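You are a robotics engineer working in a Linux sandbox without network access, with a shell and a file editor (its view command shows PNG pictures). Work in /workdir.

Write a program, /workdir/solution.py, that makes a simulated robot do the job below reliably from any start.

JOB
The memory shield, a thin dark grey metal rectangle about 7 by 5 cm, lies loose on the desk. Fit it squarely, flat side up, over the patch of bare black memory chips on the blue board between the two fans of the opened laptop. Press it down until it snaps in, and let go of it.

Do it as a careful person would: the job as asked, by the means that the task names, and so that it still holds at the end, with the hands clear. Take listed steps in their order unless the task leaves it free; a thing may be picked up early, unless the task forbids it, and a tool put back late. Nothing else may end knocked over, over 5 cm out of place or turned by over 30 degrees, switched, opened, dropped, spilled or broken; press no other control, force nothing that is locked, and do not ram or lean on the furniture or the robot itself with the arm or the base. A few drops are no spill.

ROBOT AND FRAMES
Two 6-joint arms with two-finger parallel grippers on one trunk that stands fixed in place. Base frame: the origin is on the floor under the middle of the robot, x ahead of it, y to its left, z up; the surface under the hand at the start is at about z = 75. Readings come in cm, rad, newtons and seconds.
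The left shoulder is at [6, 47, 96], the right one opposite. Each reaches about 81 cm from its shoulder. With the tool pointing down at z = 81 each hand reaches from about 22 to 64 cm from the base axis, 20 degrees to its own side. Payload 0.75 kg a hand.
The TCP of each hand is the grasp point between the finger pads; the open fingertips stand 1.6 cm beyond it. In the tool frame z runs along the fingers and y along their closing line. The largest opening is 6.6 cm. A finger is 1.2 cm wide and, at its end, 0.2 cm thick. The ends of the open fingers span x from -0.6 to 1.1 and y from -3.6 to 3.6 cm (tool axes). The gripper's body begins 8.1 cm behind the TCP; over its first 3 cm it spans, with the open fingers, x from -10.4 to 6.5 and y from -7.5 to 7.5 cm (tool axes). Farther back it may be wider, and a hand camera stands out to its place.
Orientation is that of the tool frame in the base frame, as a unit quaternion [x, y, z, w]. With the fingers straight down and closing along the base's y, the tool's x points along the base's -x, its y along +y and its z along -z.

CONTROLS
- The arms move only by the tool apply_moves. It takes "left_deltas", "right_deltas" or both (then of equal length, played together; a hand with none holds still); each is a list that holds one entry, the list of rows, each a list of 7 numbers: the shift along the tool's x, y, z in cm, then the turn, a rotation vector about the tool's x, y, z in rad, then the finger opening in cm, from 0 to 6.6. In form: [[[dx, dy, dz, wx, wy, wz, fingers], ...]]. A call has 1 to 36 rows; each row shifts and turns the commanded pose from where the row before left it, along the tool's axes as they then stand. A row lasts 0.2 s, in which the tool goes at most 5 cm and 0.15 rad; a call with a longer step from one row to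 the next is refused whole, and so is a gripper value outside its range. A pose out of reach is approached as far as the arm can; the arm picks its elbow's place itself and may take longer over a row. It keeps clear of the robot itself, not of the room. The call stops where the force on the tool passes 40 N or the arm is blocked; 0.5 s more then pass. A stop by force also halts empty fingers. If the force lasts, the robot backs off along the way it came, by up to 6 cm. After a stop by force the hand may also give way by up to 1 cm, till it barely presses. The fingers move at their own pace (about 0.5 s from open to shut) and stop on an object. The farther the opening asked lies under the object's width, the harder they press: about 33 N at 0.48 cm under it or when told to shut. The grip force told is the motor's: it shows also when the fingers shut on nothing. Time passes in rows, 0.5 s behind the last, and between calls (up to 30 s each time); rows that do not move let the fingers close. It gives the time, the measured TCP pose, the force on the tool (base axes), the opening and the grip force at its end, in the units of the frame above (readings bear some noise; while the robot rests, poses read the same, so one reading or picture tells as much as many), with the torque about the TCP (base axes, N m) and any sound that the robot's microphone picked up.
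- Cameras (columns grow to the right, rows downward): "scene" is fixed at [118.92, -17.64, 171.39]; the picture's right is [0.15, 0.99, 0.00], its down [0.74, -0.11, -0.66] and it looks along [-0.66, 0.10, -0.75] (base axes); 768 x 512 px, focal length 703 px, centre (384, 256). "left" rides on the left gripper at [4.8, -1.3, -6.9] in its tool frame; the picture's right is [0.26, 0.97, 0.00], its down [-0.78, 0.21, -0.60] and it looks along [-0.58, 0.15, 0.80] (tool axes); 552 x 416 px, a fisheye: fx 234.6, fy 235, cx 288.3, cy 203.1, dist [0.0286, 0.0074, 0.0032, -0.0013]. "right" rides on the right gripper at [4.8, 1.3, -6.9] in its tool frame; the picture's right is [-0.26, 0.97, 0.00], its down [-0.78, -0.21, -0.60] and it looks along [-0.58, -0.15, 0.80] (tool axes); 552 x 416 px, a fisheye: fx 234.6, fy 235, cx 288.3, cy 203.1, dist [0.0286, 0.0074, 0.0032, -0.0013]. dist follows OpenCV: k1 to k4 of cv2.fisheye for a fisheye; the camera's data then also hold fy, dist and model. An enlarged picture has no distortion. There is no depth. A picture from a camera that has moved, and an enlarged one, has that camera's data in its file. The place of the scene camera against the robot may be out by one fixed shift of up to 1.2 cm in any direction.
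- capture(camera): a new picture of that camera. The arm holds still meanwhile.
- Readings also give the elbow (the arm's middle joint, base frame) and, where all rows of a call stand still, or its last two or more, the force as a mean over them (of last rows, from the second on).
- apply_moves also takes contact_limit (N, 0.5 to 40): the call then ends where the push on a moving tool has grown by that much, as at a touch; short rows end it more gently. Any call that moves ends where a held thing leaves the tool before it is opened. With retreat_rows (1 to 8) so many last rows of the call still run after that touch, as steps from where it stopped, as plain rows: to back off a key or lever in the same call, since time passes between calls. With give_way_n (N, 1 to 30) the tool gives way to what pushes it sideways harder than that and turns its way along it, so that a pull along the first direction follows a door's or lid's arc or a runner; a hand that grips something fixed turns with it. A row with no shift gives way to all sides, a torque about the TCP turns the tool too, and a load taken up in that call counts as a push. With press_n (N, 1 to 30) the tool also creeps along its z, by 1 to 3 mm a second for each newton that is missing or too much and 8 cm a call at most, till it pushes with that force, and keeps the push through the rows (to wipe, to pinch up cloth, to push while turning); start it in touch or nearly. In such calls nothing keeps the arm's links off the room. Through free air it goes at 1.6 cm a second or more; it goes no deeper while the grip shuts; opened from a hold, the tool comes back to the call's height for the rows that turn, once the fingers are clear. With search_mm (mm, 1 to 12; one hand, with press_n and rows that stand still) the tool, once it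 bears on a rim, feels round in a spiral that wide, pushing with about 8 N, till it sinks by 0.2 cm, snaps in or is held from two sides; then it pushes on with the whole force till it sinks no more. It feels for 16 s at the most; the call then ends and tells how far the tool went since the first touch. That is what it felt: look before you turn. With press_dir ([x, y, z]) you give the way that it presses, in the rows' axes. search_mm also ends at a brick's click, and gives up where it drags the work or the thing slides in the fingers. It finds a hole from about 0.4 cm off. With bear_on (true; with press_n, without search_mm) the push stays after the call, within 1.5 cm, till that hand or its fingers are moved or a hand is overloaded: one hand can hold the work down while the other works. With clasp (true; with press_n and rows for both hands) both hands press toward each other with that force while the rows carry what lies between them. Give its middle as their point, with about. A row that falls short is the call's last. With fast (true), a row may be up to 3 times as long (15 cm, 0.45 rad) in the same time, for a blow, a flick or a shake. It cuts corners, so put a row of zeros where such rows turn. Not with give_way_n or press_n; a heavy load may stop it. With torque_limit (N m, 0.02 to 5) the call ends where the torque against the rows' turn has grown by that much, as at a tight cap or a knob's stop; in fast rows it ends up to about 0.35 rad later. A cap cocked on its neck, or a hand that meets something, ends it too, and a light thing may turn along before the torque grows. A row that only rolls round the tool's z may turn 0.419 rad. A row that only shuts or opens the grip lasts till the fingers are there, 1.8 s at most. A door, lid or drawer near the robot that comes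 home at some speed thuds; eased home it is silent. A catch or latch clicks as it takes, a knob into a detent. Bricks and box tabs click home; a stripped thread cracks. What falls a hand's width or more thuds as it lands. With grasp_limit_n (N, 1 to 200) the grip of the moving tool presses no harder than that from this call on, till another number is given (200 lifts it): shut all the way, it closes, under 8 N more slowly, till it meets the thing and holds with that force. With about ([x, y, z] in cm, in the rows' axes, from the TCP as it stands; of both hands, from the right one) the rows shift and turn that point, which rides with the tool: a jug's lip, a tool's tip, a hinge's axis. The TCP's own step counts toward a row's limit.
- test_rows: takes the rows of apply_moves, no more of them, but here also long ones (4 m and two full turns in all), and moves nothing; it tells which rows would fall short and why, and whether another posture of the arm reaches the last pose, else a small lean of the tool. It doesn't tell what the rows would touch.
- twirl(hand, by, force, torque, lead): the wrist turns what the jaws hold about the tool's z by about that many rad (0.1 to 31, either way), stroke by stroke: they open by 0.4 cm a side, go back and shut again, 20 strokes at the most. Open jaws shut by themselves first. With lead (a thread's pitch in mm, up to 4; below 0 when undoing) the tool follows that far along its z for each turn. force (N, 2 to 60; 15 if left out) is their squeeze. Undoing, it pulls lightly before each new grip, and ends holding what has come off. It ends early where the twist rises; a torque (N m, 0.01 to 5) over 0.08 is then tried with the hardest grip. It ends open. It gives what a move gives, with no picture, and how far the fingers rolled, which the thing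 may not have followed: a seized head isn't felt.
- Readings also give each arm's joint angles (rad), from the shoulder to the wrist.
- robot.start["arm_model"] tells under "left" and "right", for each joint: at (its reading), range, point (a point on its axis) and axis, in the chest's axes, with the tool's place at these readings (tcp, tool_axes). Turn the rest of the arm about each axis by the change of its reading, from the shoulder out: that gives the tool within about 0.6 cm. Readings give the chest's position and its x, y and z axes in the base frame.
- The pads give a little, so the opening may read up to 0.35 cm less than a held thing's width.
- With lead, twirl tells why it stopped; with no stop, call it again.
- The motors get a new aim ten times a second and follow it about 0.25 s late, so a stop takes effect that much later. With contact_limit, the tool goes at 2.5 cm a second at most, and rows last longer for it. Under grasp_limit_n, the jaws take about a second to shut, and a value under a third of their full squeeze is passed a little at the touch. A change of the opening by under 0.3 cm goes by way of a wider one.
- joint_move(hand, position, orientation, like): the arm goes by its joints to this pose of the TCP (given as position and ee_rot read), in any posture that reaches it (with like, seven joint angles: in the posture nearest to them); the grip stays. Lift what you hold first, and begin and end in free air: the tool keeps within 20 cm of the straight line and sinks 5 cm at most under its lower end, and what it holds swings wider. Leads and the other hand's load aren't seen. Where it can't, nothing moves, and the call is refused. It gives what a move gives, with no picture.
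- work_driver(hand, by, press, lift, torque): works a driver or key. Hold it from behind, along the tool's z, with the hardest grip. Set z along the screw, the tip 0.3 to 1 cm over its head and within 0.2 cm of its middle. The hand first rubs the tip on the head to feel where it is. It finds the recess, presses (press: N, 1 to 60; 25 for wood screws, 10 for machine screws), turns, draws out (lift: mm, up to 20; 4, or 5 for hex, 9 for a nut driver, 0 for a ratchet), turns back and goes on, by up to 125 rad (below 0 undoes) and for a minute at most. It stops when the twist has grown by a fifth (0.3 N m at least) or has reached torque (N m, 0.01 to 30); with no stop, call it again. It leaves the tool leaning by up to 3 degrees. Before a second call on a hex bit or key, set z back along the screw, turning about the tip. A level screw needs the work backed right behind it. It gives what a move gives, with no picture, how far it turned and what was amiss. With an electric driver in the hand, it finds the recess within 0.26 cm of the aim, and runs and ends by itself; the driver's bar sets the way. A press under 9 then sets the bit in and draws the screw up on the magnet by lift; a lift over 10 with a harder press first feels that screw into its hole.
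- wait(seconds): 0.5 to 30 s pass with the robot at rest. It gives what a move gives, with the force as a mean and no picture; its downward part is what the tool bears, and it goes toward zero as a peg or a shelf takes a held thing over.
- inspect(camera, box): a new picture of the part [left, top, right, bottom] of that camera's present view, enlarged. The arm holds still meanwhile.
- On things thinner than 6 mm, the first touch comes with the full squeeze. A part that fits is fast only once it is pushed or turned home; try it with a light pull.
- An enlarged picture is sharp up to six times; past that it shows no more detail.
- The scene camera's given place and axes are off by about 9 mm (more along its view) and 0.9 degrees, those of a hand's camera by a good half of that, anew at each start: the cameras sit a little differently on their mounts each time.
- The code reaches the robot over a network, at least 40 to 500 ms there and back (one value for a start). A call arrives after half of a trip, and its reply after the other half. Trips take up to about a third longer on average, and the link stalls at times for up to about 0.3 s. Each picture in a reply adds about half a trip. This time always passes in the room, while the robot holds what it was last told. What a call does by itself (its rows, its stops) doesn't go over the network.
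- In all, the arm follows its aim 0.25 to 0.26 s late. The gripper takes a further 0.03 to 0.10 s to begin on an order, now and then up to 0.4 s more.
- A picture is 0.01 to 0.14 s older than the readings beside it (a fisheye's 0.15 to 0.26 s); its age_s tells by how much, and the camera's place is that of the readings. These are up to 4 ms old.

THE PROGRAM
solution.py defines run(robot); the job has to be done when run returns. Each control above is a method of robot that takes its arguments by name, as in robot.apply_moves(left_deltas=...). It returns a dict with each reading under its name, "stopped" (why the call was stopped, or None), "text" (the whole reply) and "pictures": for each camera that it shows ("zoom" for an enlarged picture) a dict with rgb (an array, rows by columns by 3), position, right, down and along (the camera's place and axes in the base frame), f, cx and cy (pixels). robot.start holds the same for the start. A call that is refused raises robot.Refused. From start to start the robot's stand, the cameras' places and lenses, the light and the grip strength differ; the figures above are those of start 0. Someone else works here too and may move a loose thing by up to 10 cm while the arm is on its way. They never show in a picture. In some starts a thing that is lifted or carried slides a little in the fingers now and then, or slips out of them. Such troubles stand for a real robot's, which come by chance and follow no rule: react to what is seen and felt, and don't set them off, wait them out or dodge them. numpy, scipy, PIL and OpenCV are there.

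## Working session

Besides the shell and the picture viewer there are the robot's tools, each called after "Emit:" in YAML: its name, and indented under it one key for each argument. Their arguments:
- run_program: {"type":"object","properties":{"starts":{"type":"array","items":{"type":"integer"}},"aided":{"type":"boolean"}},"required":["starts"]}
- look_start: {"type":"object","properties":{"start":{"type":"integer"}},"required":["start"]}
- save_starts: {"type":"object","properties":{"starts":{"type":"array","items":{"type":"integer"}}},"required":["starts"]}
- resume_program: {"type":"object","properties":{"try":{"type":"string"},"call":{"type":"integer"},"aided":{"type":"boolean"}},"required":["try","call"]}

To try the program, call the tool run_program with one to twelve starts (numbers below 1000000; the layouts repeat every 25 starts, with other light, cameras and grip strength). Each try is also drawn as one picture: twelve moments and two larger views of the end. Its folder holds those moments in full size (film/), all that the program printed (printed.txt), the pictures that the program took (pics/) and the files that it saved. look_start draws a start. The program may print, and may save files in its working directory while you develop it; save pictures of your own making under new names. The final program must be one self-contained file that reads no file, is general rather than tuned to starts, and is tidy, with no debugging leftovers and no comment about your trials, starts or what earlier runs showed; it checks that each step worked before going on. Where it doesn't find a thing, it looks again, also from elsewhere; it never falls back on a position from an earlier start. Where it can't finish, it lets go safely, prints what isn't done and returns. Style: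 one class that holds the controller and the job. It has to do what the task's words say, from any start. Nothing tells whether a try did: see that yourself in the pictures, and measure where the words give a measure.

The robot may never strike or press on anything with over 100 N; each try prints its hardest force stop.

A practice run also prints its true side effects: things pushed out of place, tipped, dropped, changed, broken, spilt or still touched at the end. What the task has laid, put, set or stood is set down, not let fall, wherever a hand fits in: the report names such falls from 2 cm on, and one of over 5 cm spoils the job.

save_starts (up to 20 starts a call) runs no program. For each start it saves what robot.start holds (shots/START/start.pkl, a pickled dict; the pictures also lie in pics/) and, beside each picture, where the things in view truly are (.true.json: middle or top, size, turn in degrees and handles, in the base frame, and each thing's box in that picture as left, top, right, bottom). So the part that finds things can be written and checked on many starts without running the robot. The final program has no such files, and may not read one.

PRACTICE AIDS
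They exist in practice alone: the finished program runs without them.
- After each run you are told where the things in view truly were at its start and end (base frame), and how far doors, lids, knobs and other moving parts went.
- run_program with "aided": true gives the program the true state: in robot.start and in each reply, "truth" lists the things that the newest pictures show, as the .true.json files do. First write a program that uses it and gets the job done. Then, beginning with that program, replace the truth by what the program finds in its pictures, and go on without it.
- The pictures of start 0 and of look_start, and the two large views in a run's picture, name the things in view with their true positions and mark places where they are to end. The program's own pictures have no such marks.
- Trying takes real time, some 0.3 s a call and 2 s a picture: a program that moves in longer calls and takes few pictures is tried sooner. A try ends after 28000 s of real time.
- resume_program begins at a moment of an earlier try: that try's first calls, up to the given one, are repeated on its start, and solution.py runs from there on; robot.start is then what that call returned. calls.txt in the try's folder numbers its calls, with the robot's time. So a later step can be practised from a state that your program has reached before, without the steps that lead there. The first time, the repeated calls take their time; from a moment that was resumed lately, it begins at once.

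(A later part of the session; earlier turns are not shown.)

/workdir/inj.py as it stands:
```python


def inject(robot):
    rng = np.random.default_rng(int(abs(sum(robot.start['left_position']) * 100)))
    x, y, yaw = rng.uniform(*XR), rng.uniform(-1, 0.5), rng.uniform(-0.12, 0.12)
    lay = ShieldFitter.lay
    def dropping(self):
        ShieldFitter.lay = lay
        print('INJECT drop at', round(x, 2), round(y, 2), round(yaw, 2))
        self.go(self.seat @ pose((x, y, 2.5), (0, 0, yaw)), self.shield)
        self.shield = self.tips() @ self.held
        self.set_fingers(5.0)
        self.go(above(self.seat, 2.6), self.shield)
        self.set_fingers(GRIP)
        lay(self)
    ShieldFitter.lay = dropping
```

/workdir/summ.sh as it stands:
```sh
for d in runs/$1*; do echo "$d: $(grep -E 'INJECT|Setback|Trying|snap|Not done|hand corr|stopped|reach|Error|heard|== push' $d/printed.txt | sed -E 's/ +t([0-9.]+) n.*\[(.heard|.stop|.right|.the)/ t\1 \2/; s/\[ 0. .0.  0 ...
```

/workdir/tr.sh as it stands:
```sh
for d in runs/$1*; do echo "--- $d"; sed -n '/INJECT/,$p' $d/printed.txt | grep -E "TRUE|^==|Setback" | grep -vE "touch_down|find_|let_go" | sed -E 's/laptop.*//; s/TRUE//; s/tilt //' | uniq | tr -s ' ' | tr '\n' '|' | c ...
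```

```bash
cd /workdir && bash summ.sh 027 | cut -c1-400; bash tr.sh 027 600; sed -n '/== press/,$p' runs/027_start0/printed.txt | grep -v -E "fit_|search_" | cut -c1-150 | head -70
```

```text
runs/027_start0:   hand corr [ 0.05  0.   -1.22]|INJECT drop at 0.03 0.42 0.01|Setback: the shield is not between the fingers.|Setback: the shield did not snap in.|Setback: the shield did not snap in.|Setback: the shield did not snap in.|Setback: the shield did not snap in.|Setback: the shield did not snap in.|Setback: the shield did not snap in.|Setback: the shield did not snap in.|Setback: the s
runs/027_start1:   hand corr [ 0.28 -0.    0.32]|INJECT drop at 0.24 0.43 -0.12|Setback: the shield is not between the fingers.|Setback: the shield is not between the fingers.| t144.6 'heard: snap']|OK| last  [-0.    0.02  0.51][0.1 0.2 0.5] tip lay 8
runs/027_start18:   hand corr [ 0.78 -0.   -1.98]|INJECT drop at 0.21 -0.1 -0.03|Setback: the shield is not between the fingers.| t85.7 'heard: snap']| t93.2 'heard: pop']| t101.9 'heard: snap']|OK| last  [0.   0.03 0.54][ 0.1  0.6 -1.4] tip lay 3
runs/027_start22:   hand corr [-0.75 -0.   -0.36]|INJECT drop at 0.71 -0.76 -0.01|Setback: the shield is not between the fingers.| t111.3 'heard: snap']|OK| last  [0.02 0.03 0.52][ 0.1  0.7 -0.8] tip lay 3
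runs/027_start5:   hand corr [ 0.42 -0.   -0.46]|INJECT drop at -0.28 0.25 -0.0|Setback: the shield is not between the fingers.|  hand corr [ 0.42 -0.   -0.46]| t149.7 'heard: snap']|OK| last  [0.01 0.03 0.54][ 0.1  0.8 -0.1] tip lay 10
runs/027_start8:   hand corr [-0.29 -0.   -0.45]|INJECT drop at 0.49 -0.94 -0.05|Setback: the shield is not between the fingers.| t136.7 'heard: snap']|OK| last  [0.01 0.03 0.52][ 0.1  0.1 -0.6] tip lay 3
--- runs/027_start0
== lay| [0. 0.4 0.2] -90.0 0 |Setback: the shield is not between the fingers.| [0. 0.4 0.2] -90.0 0 |== press| [0. 0.4 0.2] -90.0 0 | [0.1 0.5 0.2] -90.0 0 | [0.1 0.6 0.2] -90.0 0 | [0. 0.5 0.2] -90.0 0 | [0. 0.3 0.2] -90.0 0 | [0. 0. 0.2] -90.0 0 | [-0.1 0. 0.2] -90.0 0 | [-0.1 0.1 0.2] -90.0 0 |Setback: the shield did not snap in.| [-0.1 0.1 0.2] -90.0 0 |== press| [-0.1 0.1 0.2] -90.0 0 | [-0.1 0. 0.2] -90.0 0 |Setback: the shield did not snap in.| [-0. 0. 0.2] -90.0 0 |== press| [-0. 0. 0.2] -90.0 0 | [-0.1 0. 0.2] -90.0 0 | [-0.1 0.1 0.2] -90.0 0 |Setback: the shield did not snap in.| [-0

--- runs/027_start1
== lay| [0. 0.4 0.5] -96.0 7 |Setback: the shield is not between the fingers.| [0. 0.4 0.5] -96.0 7 |== pick| [0. 0.4 0.5] -96.0 7 |Setback: the shield is not between the fingers.| [-0.1 0.3 0.2] -90.0 0 |== press| [-0.1 0.3 0.2] -90.0 0 | [-0.1 0.4 0.2] -90.0 0 | [0. 0.5 0.2] -90.0 0 | [0. 0.4 0.2] -90.0 0 | [-0.1 0.2 0.2] -90.0 0 |== check| [-0.1 0. 0.2] -90.0 0 |

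--- runs/027_start18
== lay| [ 0.2 -0.1 0.4] -92.0 0 |Setback: the shield is not between the fingers.| [ 0.2 -0.1 0.4] -92.0 0 |== press| [ 0.2 -0.1 0.4] -92.0 0 | [0. 0. 0.2] -92.0 0 |== check| [0. 0. 0.2] -91.0 0 |

--- runs/027_start22
== lay| [ 0.3 -0.9 0.2] -91.0 0 |Setback: the shield is not between the fingers.| [ 0.3 -0.9 0.2] -91.0 0 |== press| [ 0.3 -0.9 0.2] -91.0 0 | [ 0.4 -0.8 0.2] -90.0 0 | [ 0.5 -0.7 0.2] -90.0 0 | [ 0.5 -0.6 0.2] -90.0 0 | [ 0.5 -0.5 0.2] -90.0 0 | [ 0.5 -0.4 0.2] -90.0 0 | [ 0.4 -0.3 0.2] -90.0 0 | [ 0.4 -0.2 0.2] -91.0 0 | [ 0.3 -0.1 0.2] -91.0 0 | [0.2 0. 0.2] -91.0 0 | [0. 0. 0.2] -91.0 0 |== check| [0. 0. 0.2] -91.0 0 |

--- runs/027_start5
== lay| [-0.7 0.2 0.5] -90.0 7 |Setback: the shield is not between the fingers.| [-0.7 0.2 0.5] -90.0 7 |== pick| [-0.7 0.2 0.5] -90.0 7 | [-0.8 0. 2.2] -90.0 8 |== lay| [-0.3 -0.2 2.1] -90.0 2 | [-0. 0.1 1.4] -90.0 1 | [-0.1 0.1 1. ] -90.0 1 | [-0.1 0.1 0.4] -90.0 0 |== press| [-0.1 0.1 0.4] -90.0 0 |== check| [-0.1 0. 0.2] -90.0 0 |

--- runs/027_start8
== lay| [ 0.2 -0.9 0.2] -93.0 0 |Setback: the shield is not between the fingers.| [ 0.2 -0.9 0.2] -93.0 0 |== press| [ 0.2 -0.9 0.2] -93.0 0 | [ 0.4 -0.7 0.2] -92.0 0 | [ 0.4 -0.5 0.2] -92.0 0 | [ 0.4 -0.4 0.2] -92.0 0 | [ 0.4 -0.3 0.2] -91.0 0 | [ 0.3 -0.2 0.2] -91.0 0 | [ 0.2 -0.1 0.2] -91.0 0 | [0. 0. 0.2] -91.0 0 |== check| [0. 0. 0.2] -91.0 0 |

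== press
   t92.9 n3 lag [-0.08 -0.12 -0.22] at [48.77, -7.39, 82.97] F [-7.3, -6.9, 0.4] w 2.16 0.1 
      TRUE [0.  0.4 0.2] -90.0 tilt 0 laptop [56.9, -7.0, 76.1]
  shield/seat [-0.02  0.37  0.52][ 0.  -0.4  0.1] tips/shield [-0.09  0.1   4.18][-0.3  0.7  0.1] tipz 4.7
   t97.0 n8 lag [-0.02 -0.24 -0.69] at [48.87, -7.34, 80.1] F [-2.6, -1.1, 5.3] w 2.16 0.0 
      TRUE [0.  0.4 0.2] -90.0 tilt 0 laptop [56.9, -7.0, 76.1]
  shield/seat [-0.02  0.37  0.49][ 0.  -0.2  0.2] tips/shield [-0.03  0.12  1.29][-0.8  0.8  0.1] tipz 1.78
   t100.0 n3 lag [ 0.09 -0.23 -0.45] at [48.82, -7.46, 78.98] F [-13.6, -10.4, 3.1] w 2.16 0.1 
== touch_down
   t101.3 n2 lag [ 0.01 -0.21 -0.66] at [48.9, -7.48, 78.95] F [-6.6, -4.4, 5.2] w 2.16 0.1 
   t102.6 n2 lag [-0.03 -0.23 -0.68] at [48.94, -7.46, 78.72] F [-10.1, -7.9, 6.0] w 2.16 0.0 
   t103.9 n2 lag [-0.1  -0.29 -0.92] at [49.01, -7.4, 78.71] F [3.5, 2.2, 7.3] w 2.17 0.0 
   t105.2 n2 lag [-0.11 -0.31 -1.15] at [49.03, -7.38, 78.69] F [-3.2, -2.7, 8.7] w 2.17 0.0 
   t106.4 n2 lag [-0.14 -0.33 -1.4 ] at [49.06, -7.36, 78.69] F [-9.5, -7.8, 10.3] w 2.17 0.0 
   t107.7 n2 lag [-0.21 -0.38 -1.64] at [49.13, -7.31, 78.69] F [-6.2, -5.1, 13.2] w 2.17 0.0 
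      TRUE [0.1 0.5 0.2] -90.0 tilt 0 laptop [56.9, -7.0, 76.1]
  shield/seat [0.1  0.49 0.45][0.  0.1 0. ] tips/shield [ 0.06  0.03 -0.09][-0.2  0.2  0.3] tipz 0.35
   t110.5 n2 lag [-0.28 -0.75 -1.62] at [49.16, -7.23, 78.67] F [15.4, 13.2, 13.9] w 2.17 0.0 
      TRUE [0.1 0.6 0.2] -90.0 tilt 0 laptop [56.9, -7.0, 76.1]
  shield/seat [0.11 0.56 0.44][0.  0.1 0.2] tips/shield [ 0.05  0.05 -0.09][-0.   0.2  0.4] tipz 0.35
   t113.3 n2 lag [-0.31 -1.06 -1.66] at [49.14, -7.22, 78.68] F [19.5, 17.8, 11.4] w 2.17 0.1 
      TRUE [0.1 0.6 0.2] -90.0 tilt 0 laptop [56.9, -7.0, 76.1]
  shield/seat [0.08 0.58 0.44][ 0.   0.4 -0. ] tips/shield [ 0.07  0.08 -0.09][ 0.6 -0.5  0.6] tipz 0.35
   t116.3 n2 lag [-0.29 -1.2  -1.63] at [49.1, -7.38, 78.66] F [20.7, 19.8, 10.2] w 2.17 0.2 
      TRUE [0.  0.5 0.2] -90.0 tilt 0 laptop [56.9, -7.0, 76.1]
  shield/seat [0.05 0.47 0.44][ 0.1 -0.1  0.3] tips/shield [ 0.07  0.03 -0.09][ 0.8 -0.1  0.2] tipz 0.35
   t119.3 n2 lag [-0.25 -1.36 -1.65] at [49.04, -7.52, 78.67] F [15.7, 16.4, 8.9] w 2.17 0.1 
      TRUE [0.  0.3 0.2] -90.0 tilt 0 laptop [56.9, -7.0, 76.1]
  shield/seat [-0.    0.3   0.44][ 0.  -0.4  0.7] tips/shield [ 0.05  0.09 -0.09][0.9 0.2 0.1] tipz 0.35
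   t122.2 n2 lag [-0.25 -1.34 -1.68] at [49.05, -7.84, 78.71] F [21.6, 21.9, 9.9] w 2.17 0.1 
      TRUE [0.  0.  0.2] -90.0 tilt 0 laptop [56.9, -7.0, 76.1]
  shield/seat [0.   0.02 0.48][0.  0.  0.6] tips/shield [ 0.07  0.   -0.09][ 1.1 -0.2 -0.4] tipz 0.39
   t125.8 n5 lag [-0.26 -1.35 -2.44] at [49.05, -7.85, 78.71] F [6.5, 9.9, 15.5] w 2.16 0.1 
      TRUE [0.  0.  0.2] -90.0 tilt 0 laptop [56.9, -7.0, 76.1]
  shield/seat [0.01 0.01 0.48][0.  0.  0.6] tips/shield [ 0.07 -0.01 -0.08][ 1.3 -0.2 -0.6] tipz 0.4
   t128.5 n1 lag [-0.29 -1.36 -2.43] at [49.07, -7.86, 78.7] F [14.0, 14.6, 16.6] w 2.16 0.1 
      TRUE [0.  0.  0.2] -90.0 tilt 0 laptop [56.9, -7.0, 76.1]
  shield/seat [-0.    0.01  0.49][ 0.  -0.5  0.5] tips/shield [ 0.08 -0.02 -0.08][ 1.2  0.4 -1. ] tipz 0.4
   t131.2 n1 lag [-0.3  -1.36 -2.43] at [49.08, -7.87, 78.69] F [14.1, 13.6, 16.3] w 2.17 0.1 
      TRUE [0.  0.  0.2] -90.0 tilt 0 laptop [56.9, -7.0, 76.1]
  shield/seat [0.01 0.01 0.49][ 0.  -0.3  0.6] tips/shield [ 0.1  -0.04 -0.1 ][ 1.3  0.2 -1.5] tipz 0.38
   t133.8 n1 lag [-0.31 -1.37 -2.44] at [49.08, -7.88, 78.69] F [13.8, 13.4, 17.2] w 2.17 0.5 
      TRUE [0.  0.  0.2] -90.0 tilt 0 laptop [56.9, -7.0, 76.1]
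  shield/seat [0.   0.01 0.49][ 0.  -0.6  0.5] tips/shield [ 0.1  -0.04 -0.09][ 1.3  0.4 -1.9] tipz 0.4
   t136.4 n1 lag [-0.33 -1.37 -2.44] at [49.09, -7.89, 78.69] F [13.2, 12.1, 16.6] w 2.21 0.5 
      TRUE [0.  0.  0.2] -90.0 tilt 0 laptop [56.9, -7.0, 76.1]
  shield/seat [0.01 0.01 0.49][ 0.  -0.6  0.7] tips/shield [ 0.11 -0.05 -0.09][ 1.3  0.5 -2.5] tipz 0.4
   t139.1 n1 lag [-0.36 -1.37 -2.44] at [49.1, -7.91, 78.69] F [13.6, 12.5, 17.4] w 2.2 0.8 
      TRUE [0.  0.  0.2] -90.0 tilt 0 laptop [56.9, -7.0, 76.1]
  shield/seat [0.01 0.01 0.48][ 0.  -0.1  0.6] tips/shield [ 0.15 -0.07 -0.07][ 1.4  0.  -3.1] tipz 0.41
   t141.7 n1 lag [-0.38 -1.35 -2.43] at [49.11, -7.94, 78.68] F [14.1, 13.8, 17.4] w 2.2 1.2 
   t143.5 n4 lag [-0.21 -0.39 -1.65] at [49.11, -7.93, 78.7] F [-8.6, -7.7, 12.9] w 2.21 1.0 
   t146.6 n11 lag [ 0.01 -0.11 -0.39] at [48.89, -8.21, 80.44] F [-20.0, -14.4, 1.9] w 2.18 0.0 
      TRUE [0.  0.  0.2] -90.0 tilt 0 laptop [56.9, -7.0, 76.1]
  shield/seat [0.01 0.01 0.51][0.  0.2 0.7] tips/shield [-0.02 -0.4   1.61][ 0.8  0.4 -4.3] tipz 2.12
   t149.6 n3 lag [ 0.03  0.05 -0.44] at [48.82, -7.97, 79.67] F [-18.5, -15.8, 2.8] w 2.18 0.1 
      TRUE [0.  0.  0.2] -90.0 tilt 0 laptop [56.9, -7.0, 76.1]
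  shield/seat [0.01 0.01 0.5 ][ 0.  -0.   0.7] tips/shield [-0.17 -0.12  0.87][ 0.7 -0.1 -0.4] tipz 1.37
   t152.7 n3 lag [ 0.09  0.1  -0.38] at [48.89, -7.89, 79.14] F [-17.5, -15.5, 3.8] w 2.18 0.0 
== touch_down
   t154.0 n2 lag [ 0.09  0.04 -0.37] at [48.89, -7.82, 78.88] F [-17.7, -15.0, 4.8] w 2.18 0.0 
   t155.2 n2 lag [ 0.01 -0.04 -0.56] at [48.97, -7.74, 78.82] F [-9.4, -8.4, 4.5] w 2.18 0.0 
   t156.5 n2 lag [-0.   -0.02 -0.73] at [48.99, -7.76, 78.74] F [-11.4, -9.3, 6.2] w 2.19 0.2 
   t157.8 n2 lag [-0.03 -0.05 -0.96] at [49.02, -7.73, 78.72] F [-17.1, -13.3, 8.8] w 2.23 0.6 
   t159.1 n2 lag [-0.12 -0.13 -1.19] at [49.11, -7.65, 78.71] F [-12.1, -10.3, 9.4] w 2.23 1.2 
   t160.4 n2 lag [-0.22 -0.21 -1.44] at [49.21, -7.57, 78.71] F [-12.0, -10.7, 12.4] w 2.23 2.1 
      TRUE [0.  0.  0.2] -90.0 tilt 0 laptop [56.9, -7.0, 76.1]
  shield/seat [0.   0.02 0.49][ 0.  -0.8  0.7] tips/shield [ 0.25  0.29 -0.05][ 0.7 -0.7  0.2] tipz 0.44
   t164.0 n5 lag [-0.42 -0.41 -2.22] at [49.4, -7.39, 78.69] F [7.4, 3.5, 19.7] w 2.25 3.7 
      TRUE [0.  0.  0.2] -90.0 tilt 0 laptop [56.9, -7.0, 76.1]
```

```bash
cd /workdir && grep -n -E " 11[0-9]\.[0-9] s| 12[0-9]\.[0-9] s" runs/027_start0/calls.txt; grep -c -E "heard" runs/027_start0/printed.txt; grep shield/seat runs/027_start0/printed.txt | awk 'NR>20' | sed -E 's/tips.*//' | awk 'NR%25==0'; for s in 1 22 8 18; do echo "--- $s"; grep -v -E "fit_|search_|TRUE" runs/027_start$s/printed.txt | grep -B5 -A2 "heard" | cut -c1-140; done
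```

```text
61:61 110.5 s apply_moves
62:62 110.8 s inspect
63:63 113.3 s apply_moves
64:64 113.7 s inspect
65:65 116.3 s apply_moves
66:66 116.7 s inspect
67:67 119.3 s apply_moves
68:68 119.7 s inspect
69:69 122.2 s apply_moves
70:70 122.6 s inspect
71:71 125.8 s apply_moves
72:72 126.1 s inspect
73:73 128.5 s apply_moves
74:74 128.8 s inspect
0
  shield/seat [0.   0.02 0.49][ 0.  -0.2  0.4] 
  shield/seat [0.01 0.02 0.48][ 0.  -0.3  0.6] 
  shield/seat [-0.    0.02  0.48][ 0.  -0.3  0.5] 
  shield/seat [0.01 0.   0.54][-0.2  0.1  0.6] 
  shield/seat [0.   0.02 0.49][ 0.  -0.3  0.5] 
  shield/seat [-0.    0.02  0.49][-0.  -0.1  0.4] 
  shield/seat [0.   0.02 0.48][ 0.  -0.3  0.6] 
  shield/seat [0.01 0.01 0.51][-0.   0.4  0.6] 
  shield/seat [0.   0.02 0.48][ 0.  -0.1  0.4] 
  shield/seat [0.   0.02 0.49][ 0.  -0.   0.5] 
  shield/seat [0.   0.03 0.48][ 0.  -0.1  0.5] 
  shield/seat [0.01 0.01 0.52][0.  0.6 0.6] 
  shield/seat [0.   0.02 0.49][ 0.  -0.   0.5] 
  shield/seat [-0.    0.02  0.48][ 0.  -0.1  0.4] 
  shield/seat [-0.01  0.02  0.49][ 0.  -0.1  0.4] 
  shield/seat [0.01 0.02 0.52][ 0.1 -0.1  0.6] 
  shield/seat [0.01 0.02 0.49][ 0.1 -0.4  0.7] 
  shield/seat [0.   0.02 0.48][0.  0.  0.4] 
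  shield/seat [-0.    0.02  0.49][0.  0.  0.4] 
--- 1
  shield/seat [0.08 0.56 0.44][0.1 0.4 0.1] tips/shield [-0.    0.19 -0.05][ 0.3 -0.5  0.1] tipz 0.39
   t140.4 n2 lag [-0.52 -1.06 -1.63] at [38.75, -0.83, 78.31] F [13.5, 19.5, 9.7] w 2.19 0.1 
  shield/seat [0.04 0.49 0.44][0.1 0.4 0.1] tips/shield [-0.05  0.11 -0.04][ 0.7 -0.7  0.3] tipz 0.41
   t142.5 n2 lag [-0.48 -1.16 -1.61] at [38.67, -1.03, 78.29] F [11.5, 18.9, 11.2] w 2.19 0.2 
  shield/seat [0.01 0.39 0.44][0.1 0.5 0.3] tips/shield [-0.09  0.01 -0.08][ 0.6 -0.7  0.3] tipz 0.36
   t144.6 n2 lag [-0.43 -1.12 -1.66] at [38.59, -1.37, 78.33] F [12.6, 20.2, 10.1] w 2.19 0.0 ['heard: snap']
  shield/seat [-0.02  0.21  0.45][0.1 0.2 0.4] tips/shield [-0.18 -0.13 -0.04][ 0.7 -0.3 -0.1] tipz 0.41
   t146.8 n3 lag [-0.39 -0.18 -1.62] at [38.62, -1.48, 78.34] F [-11.3, -15.9, 14.8] w 2.19 0.1 
--- 22
  shield/seat [ 0.46 -0.19  0.45][ 0.1  0.2 -0.6] tips/shield [ 0.22  0.44 -0.07][-0.4 -0.7  0.1] tipz 0.38
   t106.9 n2 lag [-1.64  0.46 -1.55] at [44.15, -1.14, 78.22] F [11.1, 4.1, 12.3] w 2.18 0.1 
  shield/seat [ 0.38 -0.07  0.45][ 0.1  0.4 -0.7] tips/shield [ 0.23  0.43 -0.03][-0.4 -1.   0.6] tipz 0.43
   t109.1 n2 lag [-1.82  0.4  -1.5 ] at [44.04, -1.01, 78.2] F [17.0, 8.9, 12.3] w 2.16 0.1 
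  shield/seat [0.29 0.04 0.47][ 0.1  0.5 -0.8] tips/shield [ 0.21  0.44 -0.08][-0.4 -1.5  0.9] tipz 0.38
   t111.3 n2 lag [-1.82  0.37 -1.56] at [43.76, -1.0, 78.24] F [17.7, 8.3, 13.0] w 2.17 0.1 ['heard: snap']
  shield/seat [0.05 0.04 0.49][ 0.1  0.3 -0.7] tips/shield [ 0.16  0.47 -0.06][-0.3 -1.2  1.8] tipz 0.44
   t114.1 n5 lag [-0.33 -0.19 -1.52] at [43.81, -1.01, 78.25] F [-12.5, -14.7, 13.2] w 2.24 1.0 
--- 8
  shield/seat [ 0.39 -0.32  0.46][ 0.1  0.1 -1.3] tips/shield [ 0.12  0.3  -0.04][-0.1 -0.5  1.1] tipz 0.41
   t130.8 n2 lag [-1.32  0.25 -1.62] at [44.15, -1.33, 78.14] F [-2.9, -9.3, 9.6] w 2.2 0.5 
  shield/seat [ 0.33 -0.21  0.46][ 0.1 -0.4 -1. ] tips/shield [ 0.06  0.37 -0.03][-0.4  0.   2. ] tipz 0.42
   t133.8 n2 lag [-1.37  0.2  -1.61] at [43.95, -1.12, 78.14] F [-13.8, -21.3, 8.1] w 2.21 0.2 
  shield/seat [ 0.25 -0.13  0.46][ 0.1 -0.2 -0.9] tips/shield [-0.08  0.53 -0.03][-0.4 -0.1  2.5] tipz 0.43
   t136.7 n2 lag [-1.32  0.12 -1.59] at [43.66, -0.91, 78.12] F [17.6, 13.3, 11.7] w 2.21 1.0 ['heard: snap']
  shield/seat [0.01 0.03 0.5 ][ 0.3  0.1 -0.7] tips/shield [-0.16  0.6  -0.09][-0.5 -0.3  3. ] tipz 0.41
   t141.1 n3 lag [-0.55 -0.29 -1.62] at [43.74, -0.82, 78.13] F [9.7, 8.1, 11.6] w 2.2 0.1 
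--- 18
   t81.8 n2 lag [-0.12 -0.12 -0.6 ] at [43.88, -1.75, 79.56] F [2.0, 2.4, 5.3] w 2.18 0.1 
== touch_down
   t82.7 n2 lag [-0.1  -0.11 -0.67] at [43.86, -1.76, 79.39] F [-0.7, -0.1, 5.2] w 2.18 0.0 
   t83.7 n2 lag [-0.12 -0.13 -0.67] at [43.88, -1.74, 79.14] F [2.7, 3.5, 5.7] w 2.18 0.1 
   t84.7 n2 lag [-0.08 -0.07 -0.63] at [43.84, -1.8, 78.85] F [-5.6, -6.2, 4.8] w 2.18 0.0 
   t85.7 n2 lag [-0.05 -0.11 -0.68] at [43.81, -1.76, 78.65] F [-11.9, -11.7, 6.2] w 2.18 0.1 ['heard: snap']
   t86.7 n2 lag [-0.07 -0.16 -0.9 ] at [43.83, -1.71, 78.62] F [-10.2, -8.8, 7.6] w 2.18 0.0 
   t87.7 n2 lag [-0.15 -0.27 -1.15] at [43.91, -1.6, 78.63] F [-17.6, -18.3, 8.5] w 2.18 0.1 
   t88.7 n2 lag [-0.16 -0.29 -1.37] at [43.92, -1.58, 78.6] F [-16.3, -16.2, 10.7] w 2.18 0.1 
   t89.7 n2 lag [-0.17 -0.29 -1.62] at [43.94, -1.57, 78.6] F [-16.3, -17.4, 13.8] w 2.18 0.1 
   t90.5 n1 lag [-0.27 -0.41 -1.82] at [44.0, -1.5, 78.6] F [-8.3, -9.6, 15.0] w 2.18 0.0 
   t93.2 n11 lag [-0.09  0.01 -0.48] at [43.82, -1.92, 80.26] F [-15.9, -15.0, 2.1] w 2.18 0.0 ['heard: pop']
  shield/seat [0.03 0.02 0.53][ 0.1  0.9 -1.6] tips/shield [ 0.24 -0.11  1.54][-1.3  0.3 -0.4] tipz 2.06
   t95.6 n3 lag [-0.23  0.18 -0.54] at [43.71, -1.94, 79.6] F [-12.2, -14.3, 4.0] w 2.18 0.0 
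--
   t97.9 n2 lag [-0.39 -0.07 -0.69] at [43.75, -1.54, 79.3] F [4.2, 3.9, 4.8] w 2.18 0.0 
== touch_down
   t98.9 n2 lag [-0.35 -0.11 -0.81] at [43.71, -1.49, 79.18] F [2.9, 1.9, 4.9] w 2.18 0.0 
   t99.9 n2 lag [-0.33 -0.08 -0.79] at [43.69, -1.52, 78.91] F [3.1, 3.2, 4.0] w 2.18 0.1 
   t100.9 n2 lag [-0.28 -0.05 -0.75] at [43.64, -1.55, 78.62] F [-0.4, -1.3, 5.0] w 2.18 0.1 
   t101.9 n2 lag [-0.31 -0.09 -0.97] at [43.67, -1.51, 78.59] F [-1.0, -2.7, 7.6] w 2.18 0.2 ['heard: snap']
   t102.8 n2 lag [-0.37 -0.17 -1.22] at [43.73, -1.43, 78.59] F [1.1, 1.1, 10.2] w 2.19 0.1 
   t103.8 n2 lag [-0.37 -0.17 -1.45] at [43.74, -1.43, 78.58] F [-10.1, -10.6, 11.2] w 2.19 0.6 
```

```bash
cd /workdir && ls && cat mk.sh summ.sh && wc -l vis.py main.py dev.py inj.py
```

```text
an_grip.py
an_ramp.py
ba.py
base.py
cams.pkl
cams2.pkl
cams3.pkl
ctl.py
ctl2.py
dev.py
exp_grip.py
frame.py
frame2.py
good1.py
inj.py
kin.py
lp.py
main.py
main1.py
main2.py
main3.py
main4.py
mk.sh
mont.py
mvfit.py
ortho.py
pics
r1.py
r2.py
r3.py
r4.py
r5.py
runs
sfm.py
sfm0.pkl
sfm1.pkl
sheet.py
shots
solution.py
start0
summ.sh
t_b.py
t_f.py
t_reach.py
t_seat.py
t_sh.py
tab.py
tr.sh
v
vis.py
vis2.py
vis_old.py
# usage: mk.sh [x-range for an injected drop]
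if [ -n "$1" ]; then (cat vis.py main.py dev.py inj.py; echo "XR = ($1)") > solution.py; else cat vis.py main.py dev.py > solution.py; fi
python3 -m pyflakes solution.py 2>/dev/null; python3 -c "import ast;ast.parse(open('solution.py').read())"
for d in runs/$1*; do echo "$d: $(grep -E 'INJECT|Setback|Trying|snap|Not done|hand corr|stopped|reach|Error|heard|== push' $d/printed.txt | sed -E 's/ +t([0-9.]+) n.*\[(.heard|.stop|.right|.the)/ t\1 \2/; s/\[ 0. .0.  0.\]//; s/The shield is snapped.*/OK/' | cut -c1-110 | tr '\n' '|') last $(grep shield/seat $d/printed.txt | tail -1 | cut -c14-50) lay $(sed -n '/== lay/,/== press/p' $d/printed.txt | grep -c fit_board)"; done
  265 vis.py
  481 main.py
   81 dev.py
   16 inj.py
  843 total
```

```bash
cd /workdir && cat main.py
```

```text
LEAN = np.radians(10)
HAND = pose((0.3, 0, 1.65)) @ inv(pose(turn=(LEAN, 0, 0)) @ pose(turn=(0, 0, -np.pi / 2)) @ pose(turn=(0, np.pi, 0)))
JOINTS = [0, 1, 3, 4, 5, 6]
SHOULDER_SLACK = 0.06
SEATED = pose((0, 0, 0.47))
RIM_BACK, RIM_FRONT, RIM_HEIGHT = -3.0, -2.0, 0.5
MOST_TILT = 0.35
ATTEMPTS = 10
RESTING_PLANES = [pose((0, 0, SHIELD[2] - BOARD_HEIGHT)), SEATED, pose((-4, 0, 0.15), (0, -0.5, 0))]
WIDE, ASTRIDE, RELEASE, GRIP, PRESS, PUSH = 6.6, 5.0, 4.6, 3.2, 2.2, 1.2
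DOWN = np.array([0, 0, -1, 0, 0, 0.0])


def above(frame, height):
    return frame @ pose((0, 0, height))


def line(start, end, step=2.5):
    """Poses from one to another, eased at both ends."""
    turn, shift = turn_of(inv(start) @ end), end[:3, 3] - start[:3, 3]
    count = int(np.ceil(1.6 * max(np.linalg.norm(shift) / step, np.linalg.norm(turn) / 0.13, 0.1)))
    shares = (1 - np.cos(np.pi * np.arange(1, count + 1) / count)) / 2
    return [pose(shift * share) @ start @ pose(turn=turn * share) for share in shares]


def rows_through(aims, opening):
    steps = [inv(a) @ b for a, b in zip(aims, aims[1:])]
    return [[*map(float, step[:3, 3]), *map(float, turn_of(step)), opening] for step in steps]


class Trouble(Exception):
    """A step did not work."""


class ShieldFitter:
    def __init__(self, robot):
        self.robot = robot
        self.state = robot.start
        self.arm = {key: np.array(value, float) for key, value in robot.start["arm_model"]["right"].items()}
        self.chest = pose(robot.start["chest position"])
        self.lens = robot.start["pictures"]["right"]
        self.mount = inv(self.tool()) @ camera_pose(self.lens)
        self.hand = HAND
        self.droop = np.zeros(3)
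        self.aim = self.tool()
        self.opening = WIDE
        self.seat = pose()
        self.patches = self.shield = self.held = self.spot = None
        self.snapped = False

    # Arm

    def tool(self, side="right"):
        return pose(self.state[side + "_position"], Rotation.from_quat(self.state[side + "_ee_rot"]).as_rotvec())

    def righted(self, frame, turn=None):
        """A frame turned about the TCP, by default by the hand's droop, which the motors don't read."""
        tcp = self.tool()[:3, 3]
        return pose(tcp, self.droop if turn is None else turn) @ pose(-tcp) @ frame

    def tips(self):
        return self.righted(self.tool() @ self.hand)

    def joints(self):
        return np.array(self.state["right_joint angles"])[JOINTS]

    def kinematics(self, joints):
        """The fingertips' pose at these joint angles, and the twist that each joint gives them."""
        frame, hinges = self.chest, []
        for axis, point, angle in zip(self.arm["axis"][JOINTS], self.arm["point"][JOINTS], joints - self.arm["at"][JOINTS]):
            hinges.append((frame[:3, :3] @ axis, apply(frame, point)))
            frame = frame @ pose(point, axis * angle) @ pose(-point)
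        tips = frame @ pose(self.arm["tcp"], Rotation.from_matrix(self.arm["tool_axes"].T).as_rotvec()) @ self.hand
        return tips, np.array([np.r_[np.cross(axis, tips[:3, 3] - point), axis] for axis, point in hinges]).T

    def joints_for(self, aim, margin=0):
        """The joint angles for a tool pose, or None if it is out of reach."""
        goal, joints = aim @ self.hand, self.joints()
        for _ in range(40):
            tips, twists = self.kinematics(joints)
            miss = np.r_[goal[:3, 3] - tips[:3, 3], turn_of(goal @ inv(tips))]
            if abs(miss).max() < 1e-3:
                return joints
            step = np.linalg.lstsq(twists, miss, rcond=None)[0]
            joints = np.clip(joints + step * min(1, 0.2 / abs(step).max()), *(self.arm["range"][JOINTS] + (margin, -margin)).T)
        return None

    def listen(self, reply):
        """Note the sound of the shield snapping into its clips or popping out of them."""
        heard = str(reply.get("heard"))
        if "snap" in heard or "pop" in heard:
            self.snapped = heard.rfind("snap") > heard.rfind("pop")
        return reply

    def play(self, aims, **options):
        """Run through tool poses; tells whether the arm got through without a stop."""
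        for first in range(0, len(aims), 36):
            part = aims[first:first + 36]
            rows = rows_through([self.aim, *part], self.opening)
            self.state = self.listen(self.robot.apply_moves(right_deltas=[rows], **options))
            if self.state["stopped"] or "out of reach" in self.state["text"]:
                self.aim = self.tool()
                return False
            self.aim = part[-1]
        return True

    def set_fingers(self, opening, **options):
        if opening != self.opening:
            self.opening = opening
            self.play([self.aim] * 3, **options)

    def twist_to(self, goal, start=None):
        """The shift and turn from the fingertips, or another frame, to a goal."""
        start = self.tips() if start is None else start
        return np.r_[goal[:3, 3] - start[:3, 3], turn_of(goal @ inv(start))]

    def shifted(self, twist):
        tips = self.aim @ self.hand
        return pose(tips[:3, 3] + twist[:3], twist[3:]) @ pose(-tips[:3, 3]) @ self.aim

    def reaches(self, goal):
        return self.joints_for(self.shifted(self.twist_to(goal)), 0.05) is not None

    def raised(self, aim, angle):
        """A tool pose swung up about the shoulder."""
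        shoulder = apply(self.chest, self.arm["point"][1])
        axis = np.cross(aim[:3, 3] - shoulder, (0, 0, 1))
        return pose(shoulder, axis / np.linalg.norm(axis) * angle) @ pose(-shoulder) @ aim

    def travel(self, aim):
        """Move so that the shoulder ends on the sinking side of its friction, where the arm follows finely."""
        start, end = self.joints_for(self.aim), self.joints_for(aim)
        if end is None:
            raise Trouble("a pose is out of reach")
        aims = line(self.aim, aim)
        if start is None or end[1] < start[1] + 0.005:
            high = [self.raised(step, SHOULDER_SLACK) for step in [self.aim, *aims]]
            aims = line(self.aim, high[0], 2) + high[1:] + line(high[-1], aim, 1.4)
        if not self.play([*aims, aim]):
            raise Trouble(f"the arm was stopped ({self.state['stopped']})")

    def go(self, goal, start=None):
        self.travel(self.shifted(self.twist_to(goal, start)))

    def rise(self, height):
        if height > 0:
            self.travel(self.shifted(-height * DOWN))

    def trim(self, twist):
        """A small correction that spares the elbow and never turns the shoulder back."""
        twists = self.kinematics(self.joints())[1]
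        weights = np.array([1, 1, 0.3, 4, 4, 5])
        system = np.r_[twists * weights[:, None], np.diag([1, 1, 5, 1, 1, 0.3])]
        steps = lsq_linear(system, np.r_[twist * weights, np.zeros(6)], bounds=([-1, 0, -1, -1, -1, -1], 1)).x
        aim = self.shifted(twists @ steps)
        return self.play([*line(self.aim, aim, 0.8), aim])

    def bear(self, depth):
        """Lean on what the fingertips touch, from the shoulder, so that they hardly slide."""
        twist = self.kinematics(self.joints())[1][:, 1]
        self.play(line(self.aim, self.shifted(twist * depth / -twist[2]), 0.6))

    def touch_down(self):
        """Sink until the fingertips press on something; gives the aim at which they first touched it."""
        heights, aims = [], []
        for _ in range(22):
            heights.append(self.tool()[2, 3])
            aims.append(self.aim)
            if len(heights) > 4 and heights[-5] - heights[-1] < 0.15:
                return aims[-5]
            if not self.trim(0.25 * DOWN):
                return self.aim
        raise Trouble("the fingertips felt no surface")

    def settle(self, ease=0):
        """Touch down and go back to where the touch began, or by an angle at the shoulder above that."""
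        self.play([self.raised(self.touch_down(), ease)])

    # Cameras

    def placed(self, pic, place=None):
        """A picture from the hand, with the camera's place corrected for the droop."""
        place = self.righted(camera_pose(pic) if place is None else place)
        return dict(pic, position=place[:3, 3], right=place[:3, 0], down=place[:3, 1], along=place[:3, 2])

    def look(self):
        return self.placed(self.robot.capture(camera="right")["pictures"]["right"])

    def view(self, frame, size):
        """An enlarged picture of a rectangle from the hand's camera."""
        corners = [(i * size[0] / 2, j * size[1] / 2, 0) for i in (-1, 1) for j in (-1, 1)]
        pixels = project(self.placed(self.lens, self.tool() @ self.mount), apply(frame, corners))
        half = np.clip(np.ptp(pixels, axis=0).max() / 2, 30, 190)
        middle = np.clip((pixels.min(0) + pixels.max(0)) / 2, half, np.array(self.lens["rgb"].shape[1::-1]) - half)
        box = [int(edge) for edge in (*(middle - half), *(middle + half))]
        return self.placed(self.listen(self.robot.inspect(camera="right", box=box))["pictures"]["zoom"])

    def on_board(self, frame):
        return inv(self.seat) @ frame

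    def levelled(self, frame):
        place = self.on_board(frame)
        return self.seat @ pose(place[:3, 3], (0, 0, yaw_of(place)))

    def watch_seat(self, size):
        pic = self.view(self.seat, size)
        seat, agree = fit_seat(pic, self.seat)
        if agree < 0.6:
            seat, agree = fit_seat(pic, search_seat(pic, self.seat, 6)[1])
        if agree < 0.6:
            raise Trouble("the memory chips were lost from sight")
        self.seat = seat
        return pic

    def watch_board(self):
        pic = self.view(self.seat, (8, 11))
        seat, count = fit_board(pic, self.seat, self.patches)
        if count < 12:
            raise Trouble("the board is not where it was")
        self.shield, self.seat = seat @ self.on_board(self.shield), seat
        return pic

    def watch_shield(self, pic=None, guess=None, play=(1, 1, 1, 0.1, 0.1, 0.3)):
        guess = self.shield if guess is None else guess
        pic = pic or self.view(guess, (6.5, 9.5))
        for reaches in ((0.25, 0.12), (0.5, 0.25, 0.12), (0.9, 0.4, 0.12)):
            shield, agree = fit_shield(pic, guess, reaches, play)
            if agree.min() > 0.3 and agree.mean() > 0.62:
                self.shield = shield
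                return
        raise Trouble("the shield is not where it was")

    def holding(self):
        return self.opening == GRIP and GRIP + 0.15 < self.state["right_grip_width"] < SHIELD[0] + 0.3

    def watch_held(self, pic=None):
        if not self.holding():
            raise Trouble("the shield is not between the fingers")
        self.watch_shield(pic, self.tips() @ self.held)
        self.held = inv(self.tips()) @ self.shield
        if abs(turn_of(self.held)[:2]).max() > 0.17:
            raise Trouble("the shield sits askew between the fingers")

    def watch_laid(self):
        """Where the shield lies on the board, in the seat's frame."""
        pic = self.watch_board()
        place = self.on_board(self.shield)
        guess = self.seat @ pose((*place[:2, 3], 0.1), (0, 0, yaw_of(place))) @ SEATED
        try:
            self.watch_shield(pic, guess, (1, 1, 0.1, 1e-3, 0.03, 0.3))
        except Trouble:
            self.watch_shield()
        return self.on_board(self.shield)

    # Job

    def park_left(self):
        start = self.tool("left")
        end = pose(np.array([28, 30, max(start[2, 3], 100)]) - start[:3, 3]) @ start
        self.state = self.robot.apply_moves(left_deltas=[rows_through([start, *line(start, end, 4)], WIDE)])

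    def find_seat(self):
        desk = pose((45, 0, DESK_Z + BOARD_HEIGHT))
        guess = search_seat(self.robot.capture(camera="scene")["pictures"]["scene"], desk, 25)[1]
        for spot in (guess[:2, 3], (44, -4), (44, -18), (34, 4), (34, -10)):
            frame = pose((*spot, desk[2, 3]))
            if self.reaches(above(frame, 7)):
                self.go(above(frame, 7))
                pic = self.look()
                found = max((search_seat(pic, above(frame, level), 14) for level in (-1, 1)), key=lambda found: found[0])[1]
                seat, agree = fit_seat(self.view(found, (5, 8)), found)
                if agree > 0.6:
                    self.seat = seat
                    return
        raise Trouble("the memory chips were not found")

    def find_board(self):
        """Learn the board around the chips, which the shield will hide, and the hand's droop against it."""
        if self.patches and self.shield is not None:
            self.go(above(self.seat, 3.5))
            with suppress(Trouble):
                self.watch_board()
                return
            self.rise(6)
        self.find_seat()
        for height, size in ((4.5, (7, 10)), (2.5, (10, 13))):
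            self.go(above(self.seat, height))
            pic = self.watch_seat(size)
        self.patches = learn_board(pic, self.seat)
        tilt = np.cross(self.seat[:3, 2], (0, 0, 1))
        self.seat, self.droop = self.righted(self.seat, tilt), self.droop + tilt

    def find_shield(self):
        spots = [(-9, 0), (-9, -12), (-10, 6), (0, 0), (0, -12), (-9, -24)]
        if self.shield is not None:
            spots.insert(0, self.on_board(self.shield)[:2, 3])
        self.rise(3 - self.on_board(self.tips())[2, 3])
        for x, y in spots:
            vantage = self.seat @ pose((x, y - 2, 10))
            if not self.reaches(vantage):
                continue
            self.go(vantage)
            pic = self.look()
            planes = [self.seat @ plane @ pose((x - plane[0, 3], y, 0)) for plane in RESTING_PLANES]
            places = [place for plane in planes for place in search_shield(pic, plane, 16)[:3]]
            for _, place in sorted(places, key=lambda place: -place[0])[:4]:
                shield, agree = fit_shield(self.view(place, (6.5, 9.5)), place)
                if agree.min() > 0.5 and agree.mean() > 0.75 and abs((inv(place) @ shield)[2, 3]) < 1.5:
                    self.shield = shield
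                    return
        raise Trouble("the shield was not found")

    def hemmed_in(self, opening):
        """Whether the laptop's rim is in the way of a finger beside the shield."""
        place = self.on_board(self.shield)
        reach = opening / 2 + 0.6 - 0.3 * place[2, 3]
        sides = [apply(place, [(side * x, y, 0) for x in (SHIELD[0] / 2, reach) for y in (-0.6, 0.6)]) for side in (-1, 1)]
        return any(x.max() > RIM_BACK and x.min() < RIM_FRONT and z.min() < RIM_HEIGHT + 0.22 for x, _, z in map(np.transpose, sides))

    def stance(self, most_tilt):
        """How the hand can stand over the shield within the wrist's range, in the shield's frame."""
        for turn, flip in product((0, 0.12, -0.12, 0.25, -0.25), (0, np.pi)):
            shield = self.shield @ pose(turn=(0, 0, flip))
            tilt = turn_of(inv(shield) @ self.levelled(shield))
            stance = pose(turn=tilt * max(0, 1 - most_tilt / np.linalg.norm(tilt))) @ pose(turn=(0, 0, turn))
            if all(self.reaches(pose((0, 0, height)) @ shield @ stance) for height in (0, 5)):
                self.shield = shield
                return stance
        raise Trouble("the shield lies out of reach")

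    def hover(self, heights, most_tilt):
        """Bring the fingertips over the shield's middle, a little uphill if it leans, looking again after each step."""
        stance = self.stance(most_tilt)
        for height in heights:
            up, normal = self.seat[:3, 2], self.shield[:3, 2]
            twist = self.twist_to(pose(height * up + 0.75 * (up - normal)) @ self.shield @ stance)
            self.travel(self.shifted(twist)) if height > 2 else self.trim(twist)
            if np.hypot(*self.on_board(self.shield)[:2, 3]) < 7:
                with suppress(Trouble):
                    self.watch_board()
            self.watch_shield()

    def push_clear(self):
        """Push a shield that lies against the laptop by its far end, so that it swings out onto the desk."""
        place = self.on_board(self.shield)
        x, y, _ = apply(place, (0, SHIELD[1] / 2 * np.sign(place[1, 1]), 0))
        self.set_fingers(PUSH)
        for height in (3, 0.5):
            self.go(self.seat @ pose((min(x, RIM_BACK - 2), y + 2, height)))
        self.settle(SHOULDER_SLACK / 3)
        for shift in ((0, -2, 0), (-3, -6, 0), (0, 0.6, 0)):
            self.play(line(self.aim, pose(self.seat[:3, :3] @ shift) @ self.aim, 0.5))

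    def pick(self, opening):
        """Grip the shield by its long sides and lift it. The first grip shows where the fingertips truly are."""
        first = self.hand is HAND
        self.set_fingers(opening)
        self.hover((2.3, 1.5) if first else (2.3, 1, 0.3), MOST_TILT)
        self.settle(-0.008)
        self.watch_shield()
        lying = inv(self.tips()) @ self.shield
        if first:
            self.spot = self.shield
        self.set_fingers(GRIP, grasp_limit_n=20)
        self.held = pose((0, *lying[1:3, 3]), turn_of(lying) * (1, 1, 0))
        self.rise(2.3)
        self.watch_held()
        if first:
            correction = pose((self.held[0, 3], 0, lying[2, 3] - SHIELD[2]))
            self.hand, self.held = HAND @ correction, inv(correction) @ self.held
        if self.held[2, 3] < SHIELD[2] / 2:
            raise Trouble("the grip on the shield is too shallow")

    def lay(self):
        """Centre the shield over the chips with the fingertips just over the laptop's rim, and let go."""
        self.go(above(self.seat, 2.6), self.shield)
        for step in range(24):
            self.watch_held(self.watch_board())
            twist = self.twist_to(self.seat @ pose((0.05, 0, 0)), self.shield)
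            corners = apply(self.on_board(self.shield), [(x, y, -SHIELD[2]) for x in (-2, 2) for y in (-3.5, 3.5)])
            gap = min(apply(self.on_board(self.tips()), (-2, 0, 0))[2] - RIM_HEIGHT, corners[:, 2].min())
            leeway = max(1, step / 10)
            if 0.05 < gap < 0.45 and np.hypot(*twist[:2]) < 0.085 * leeway and abs(twist[5]) < 0.009 * leeway:
                self.set_fingers(RELEASE)
                self.watch_laid()
                return
            twist[2] = -max(0, gap - 0.25) * 0.7
            self.trim(twist) if gap > 0.05 else self.rise(0.8)
        raise Trouble("the shield could not be centred over the chips")

    def slide(self):
        """Work the shield towards its clips under the fingertips, while they stay on it; once there, press harder."""
        load = self.aim @ inv(self.tool())
        for _ in range(12):
            self.watch_laid()
            if self.snapped or (abs((inv(self.shield) @ self.tips())[:2, 3]) > (0.7, 2)).any():
                break
            twist = self.twist_to(self.seat @ SEATED, self.shield) * (1, 1, 0, 0, 0, 1)
            far = max(np.hypot(*twist[:2]) / 0.3, abs(twist[5]) / 0.05)
            sink = (self.aim - load @ self.tool())[2, 3] + 0.8 * (far < 0.4)
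            if not self.play(line(self.aim, self.shifted(twist / max(1, far) + sink * DOWN), 0.3)):
                return
        self.play(line(self.aim, load @ self.tool(), 0.6))

    def press(self):
        """Press on the shield's middle until it snaps in and stays in when the fingers lift."""
        for _ in range(4):
            self.rise(1.6 - self.on_board(self.tips())[2, 3])
            self.set_fingers(PRESS)
            for height in (0.8, 0.4):
                self.watch_laid()
                self.trim(self.twist_to(above(self.levelled(self.shield), height)))
            self.touch_down()
            if not self.snapped:
                self.slide()
            if self.snapped:
                self.bear(0.2)
            self.rise(3)
            if self.snapped:
                self.set_fingers(WIDE)
                return
        raise Trouble("the shield did not snap in")

    def check(self):
        place = self.watch_laid()
        if np.hypot(*place[:2, 3]) > 0.2 or place[2, 3] > SEATED[2, 3] + 0.15 or abs(place[1, 0]) > 0.05:
            self.snapped = False
            raise Trouble("the shield does not sit squarely")

    def let_go(self):
        """Put a held shield back where it was taken from, and lift the open hand."""
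        if self.holding():
            with suppress(Trouble):
                for height in (2.5, 1):
                    self.go(above(self.spot, height))
            with suppress(Trouble):
                self.settle()
        if self.opening == GRIP:
            self.set_fingers(RELEASE)
        self.play(line(self.aim, self.raised(self.aim, 0.1)))
        self.set_fingers(WIDE)

    def fit(self):
        """Do the job from wherever the shield now lies."""
        opening = WIDE if self.hand is HAND else ASTRIDE
        self.find_board()
        self.find_shield()
        self.hover((4.5,), 0)
        if self.hemmed_in(opening) and self.on_board(self.shield)[0, 3] < RIM_BACK:
            self.push_clear()
            raise Trouble("the shield lay against the laptop")
        if not self.snapped:
            if not self.hemmed_in(opening):
                self.pick(opening)
                self.lay()
            self.press()
        self.check()

    def work(self):
        for attempt in range(ATTEMPTS):
            try:
                if attempt:
                    self.let_go()
                else:
                    self.park_left()
                self.fit()
                print("The shield is snapped in over the memory chips.")
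                break
            except (Trouble, self.robot.Refused) as trouble:
                print(f"Setback: {trouble}.")
        else:
            print("Not done: the shield is not snapped in over the memory chips.")
        with suppress(Trouble, self.robot.Refused):
            self.let_go()
            self.travel(self.shifted(np.array([-6, -10, 7, 0, 0, 0])))


def run(robot):
    ShieldFitter(robot).work()
```

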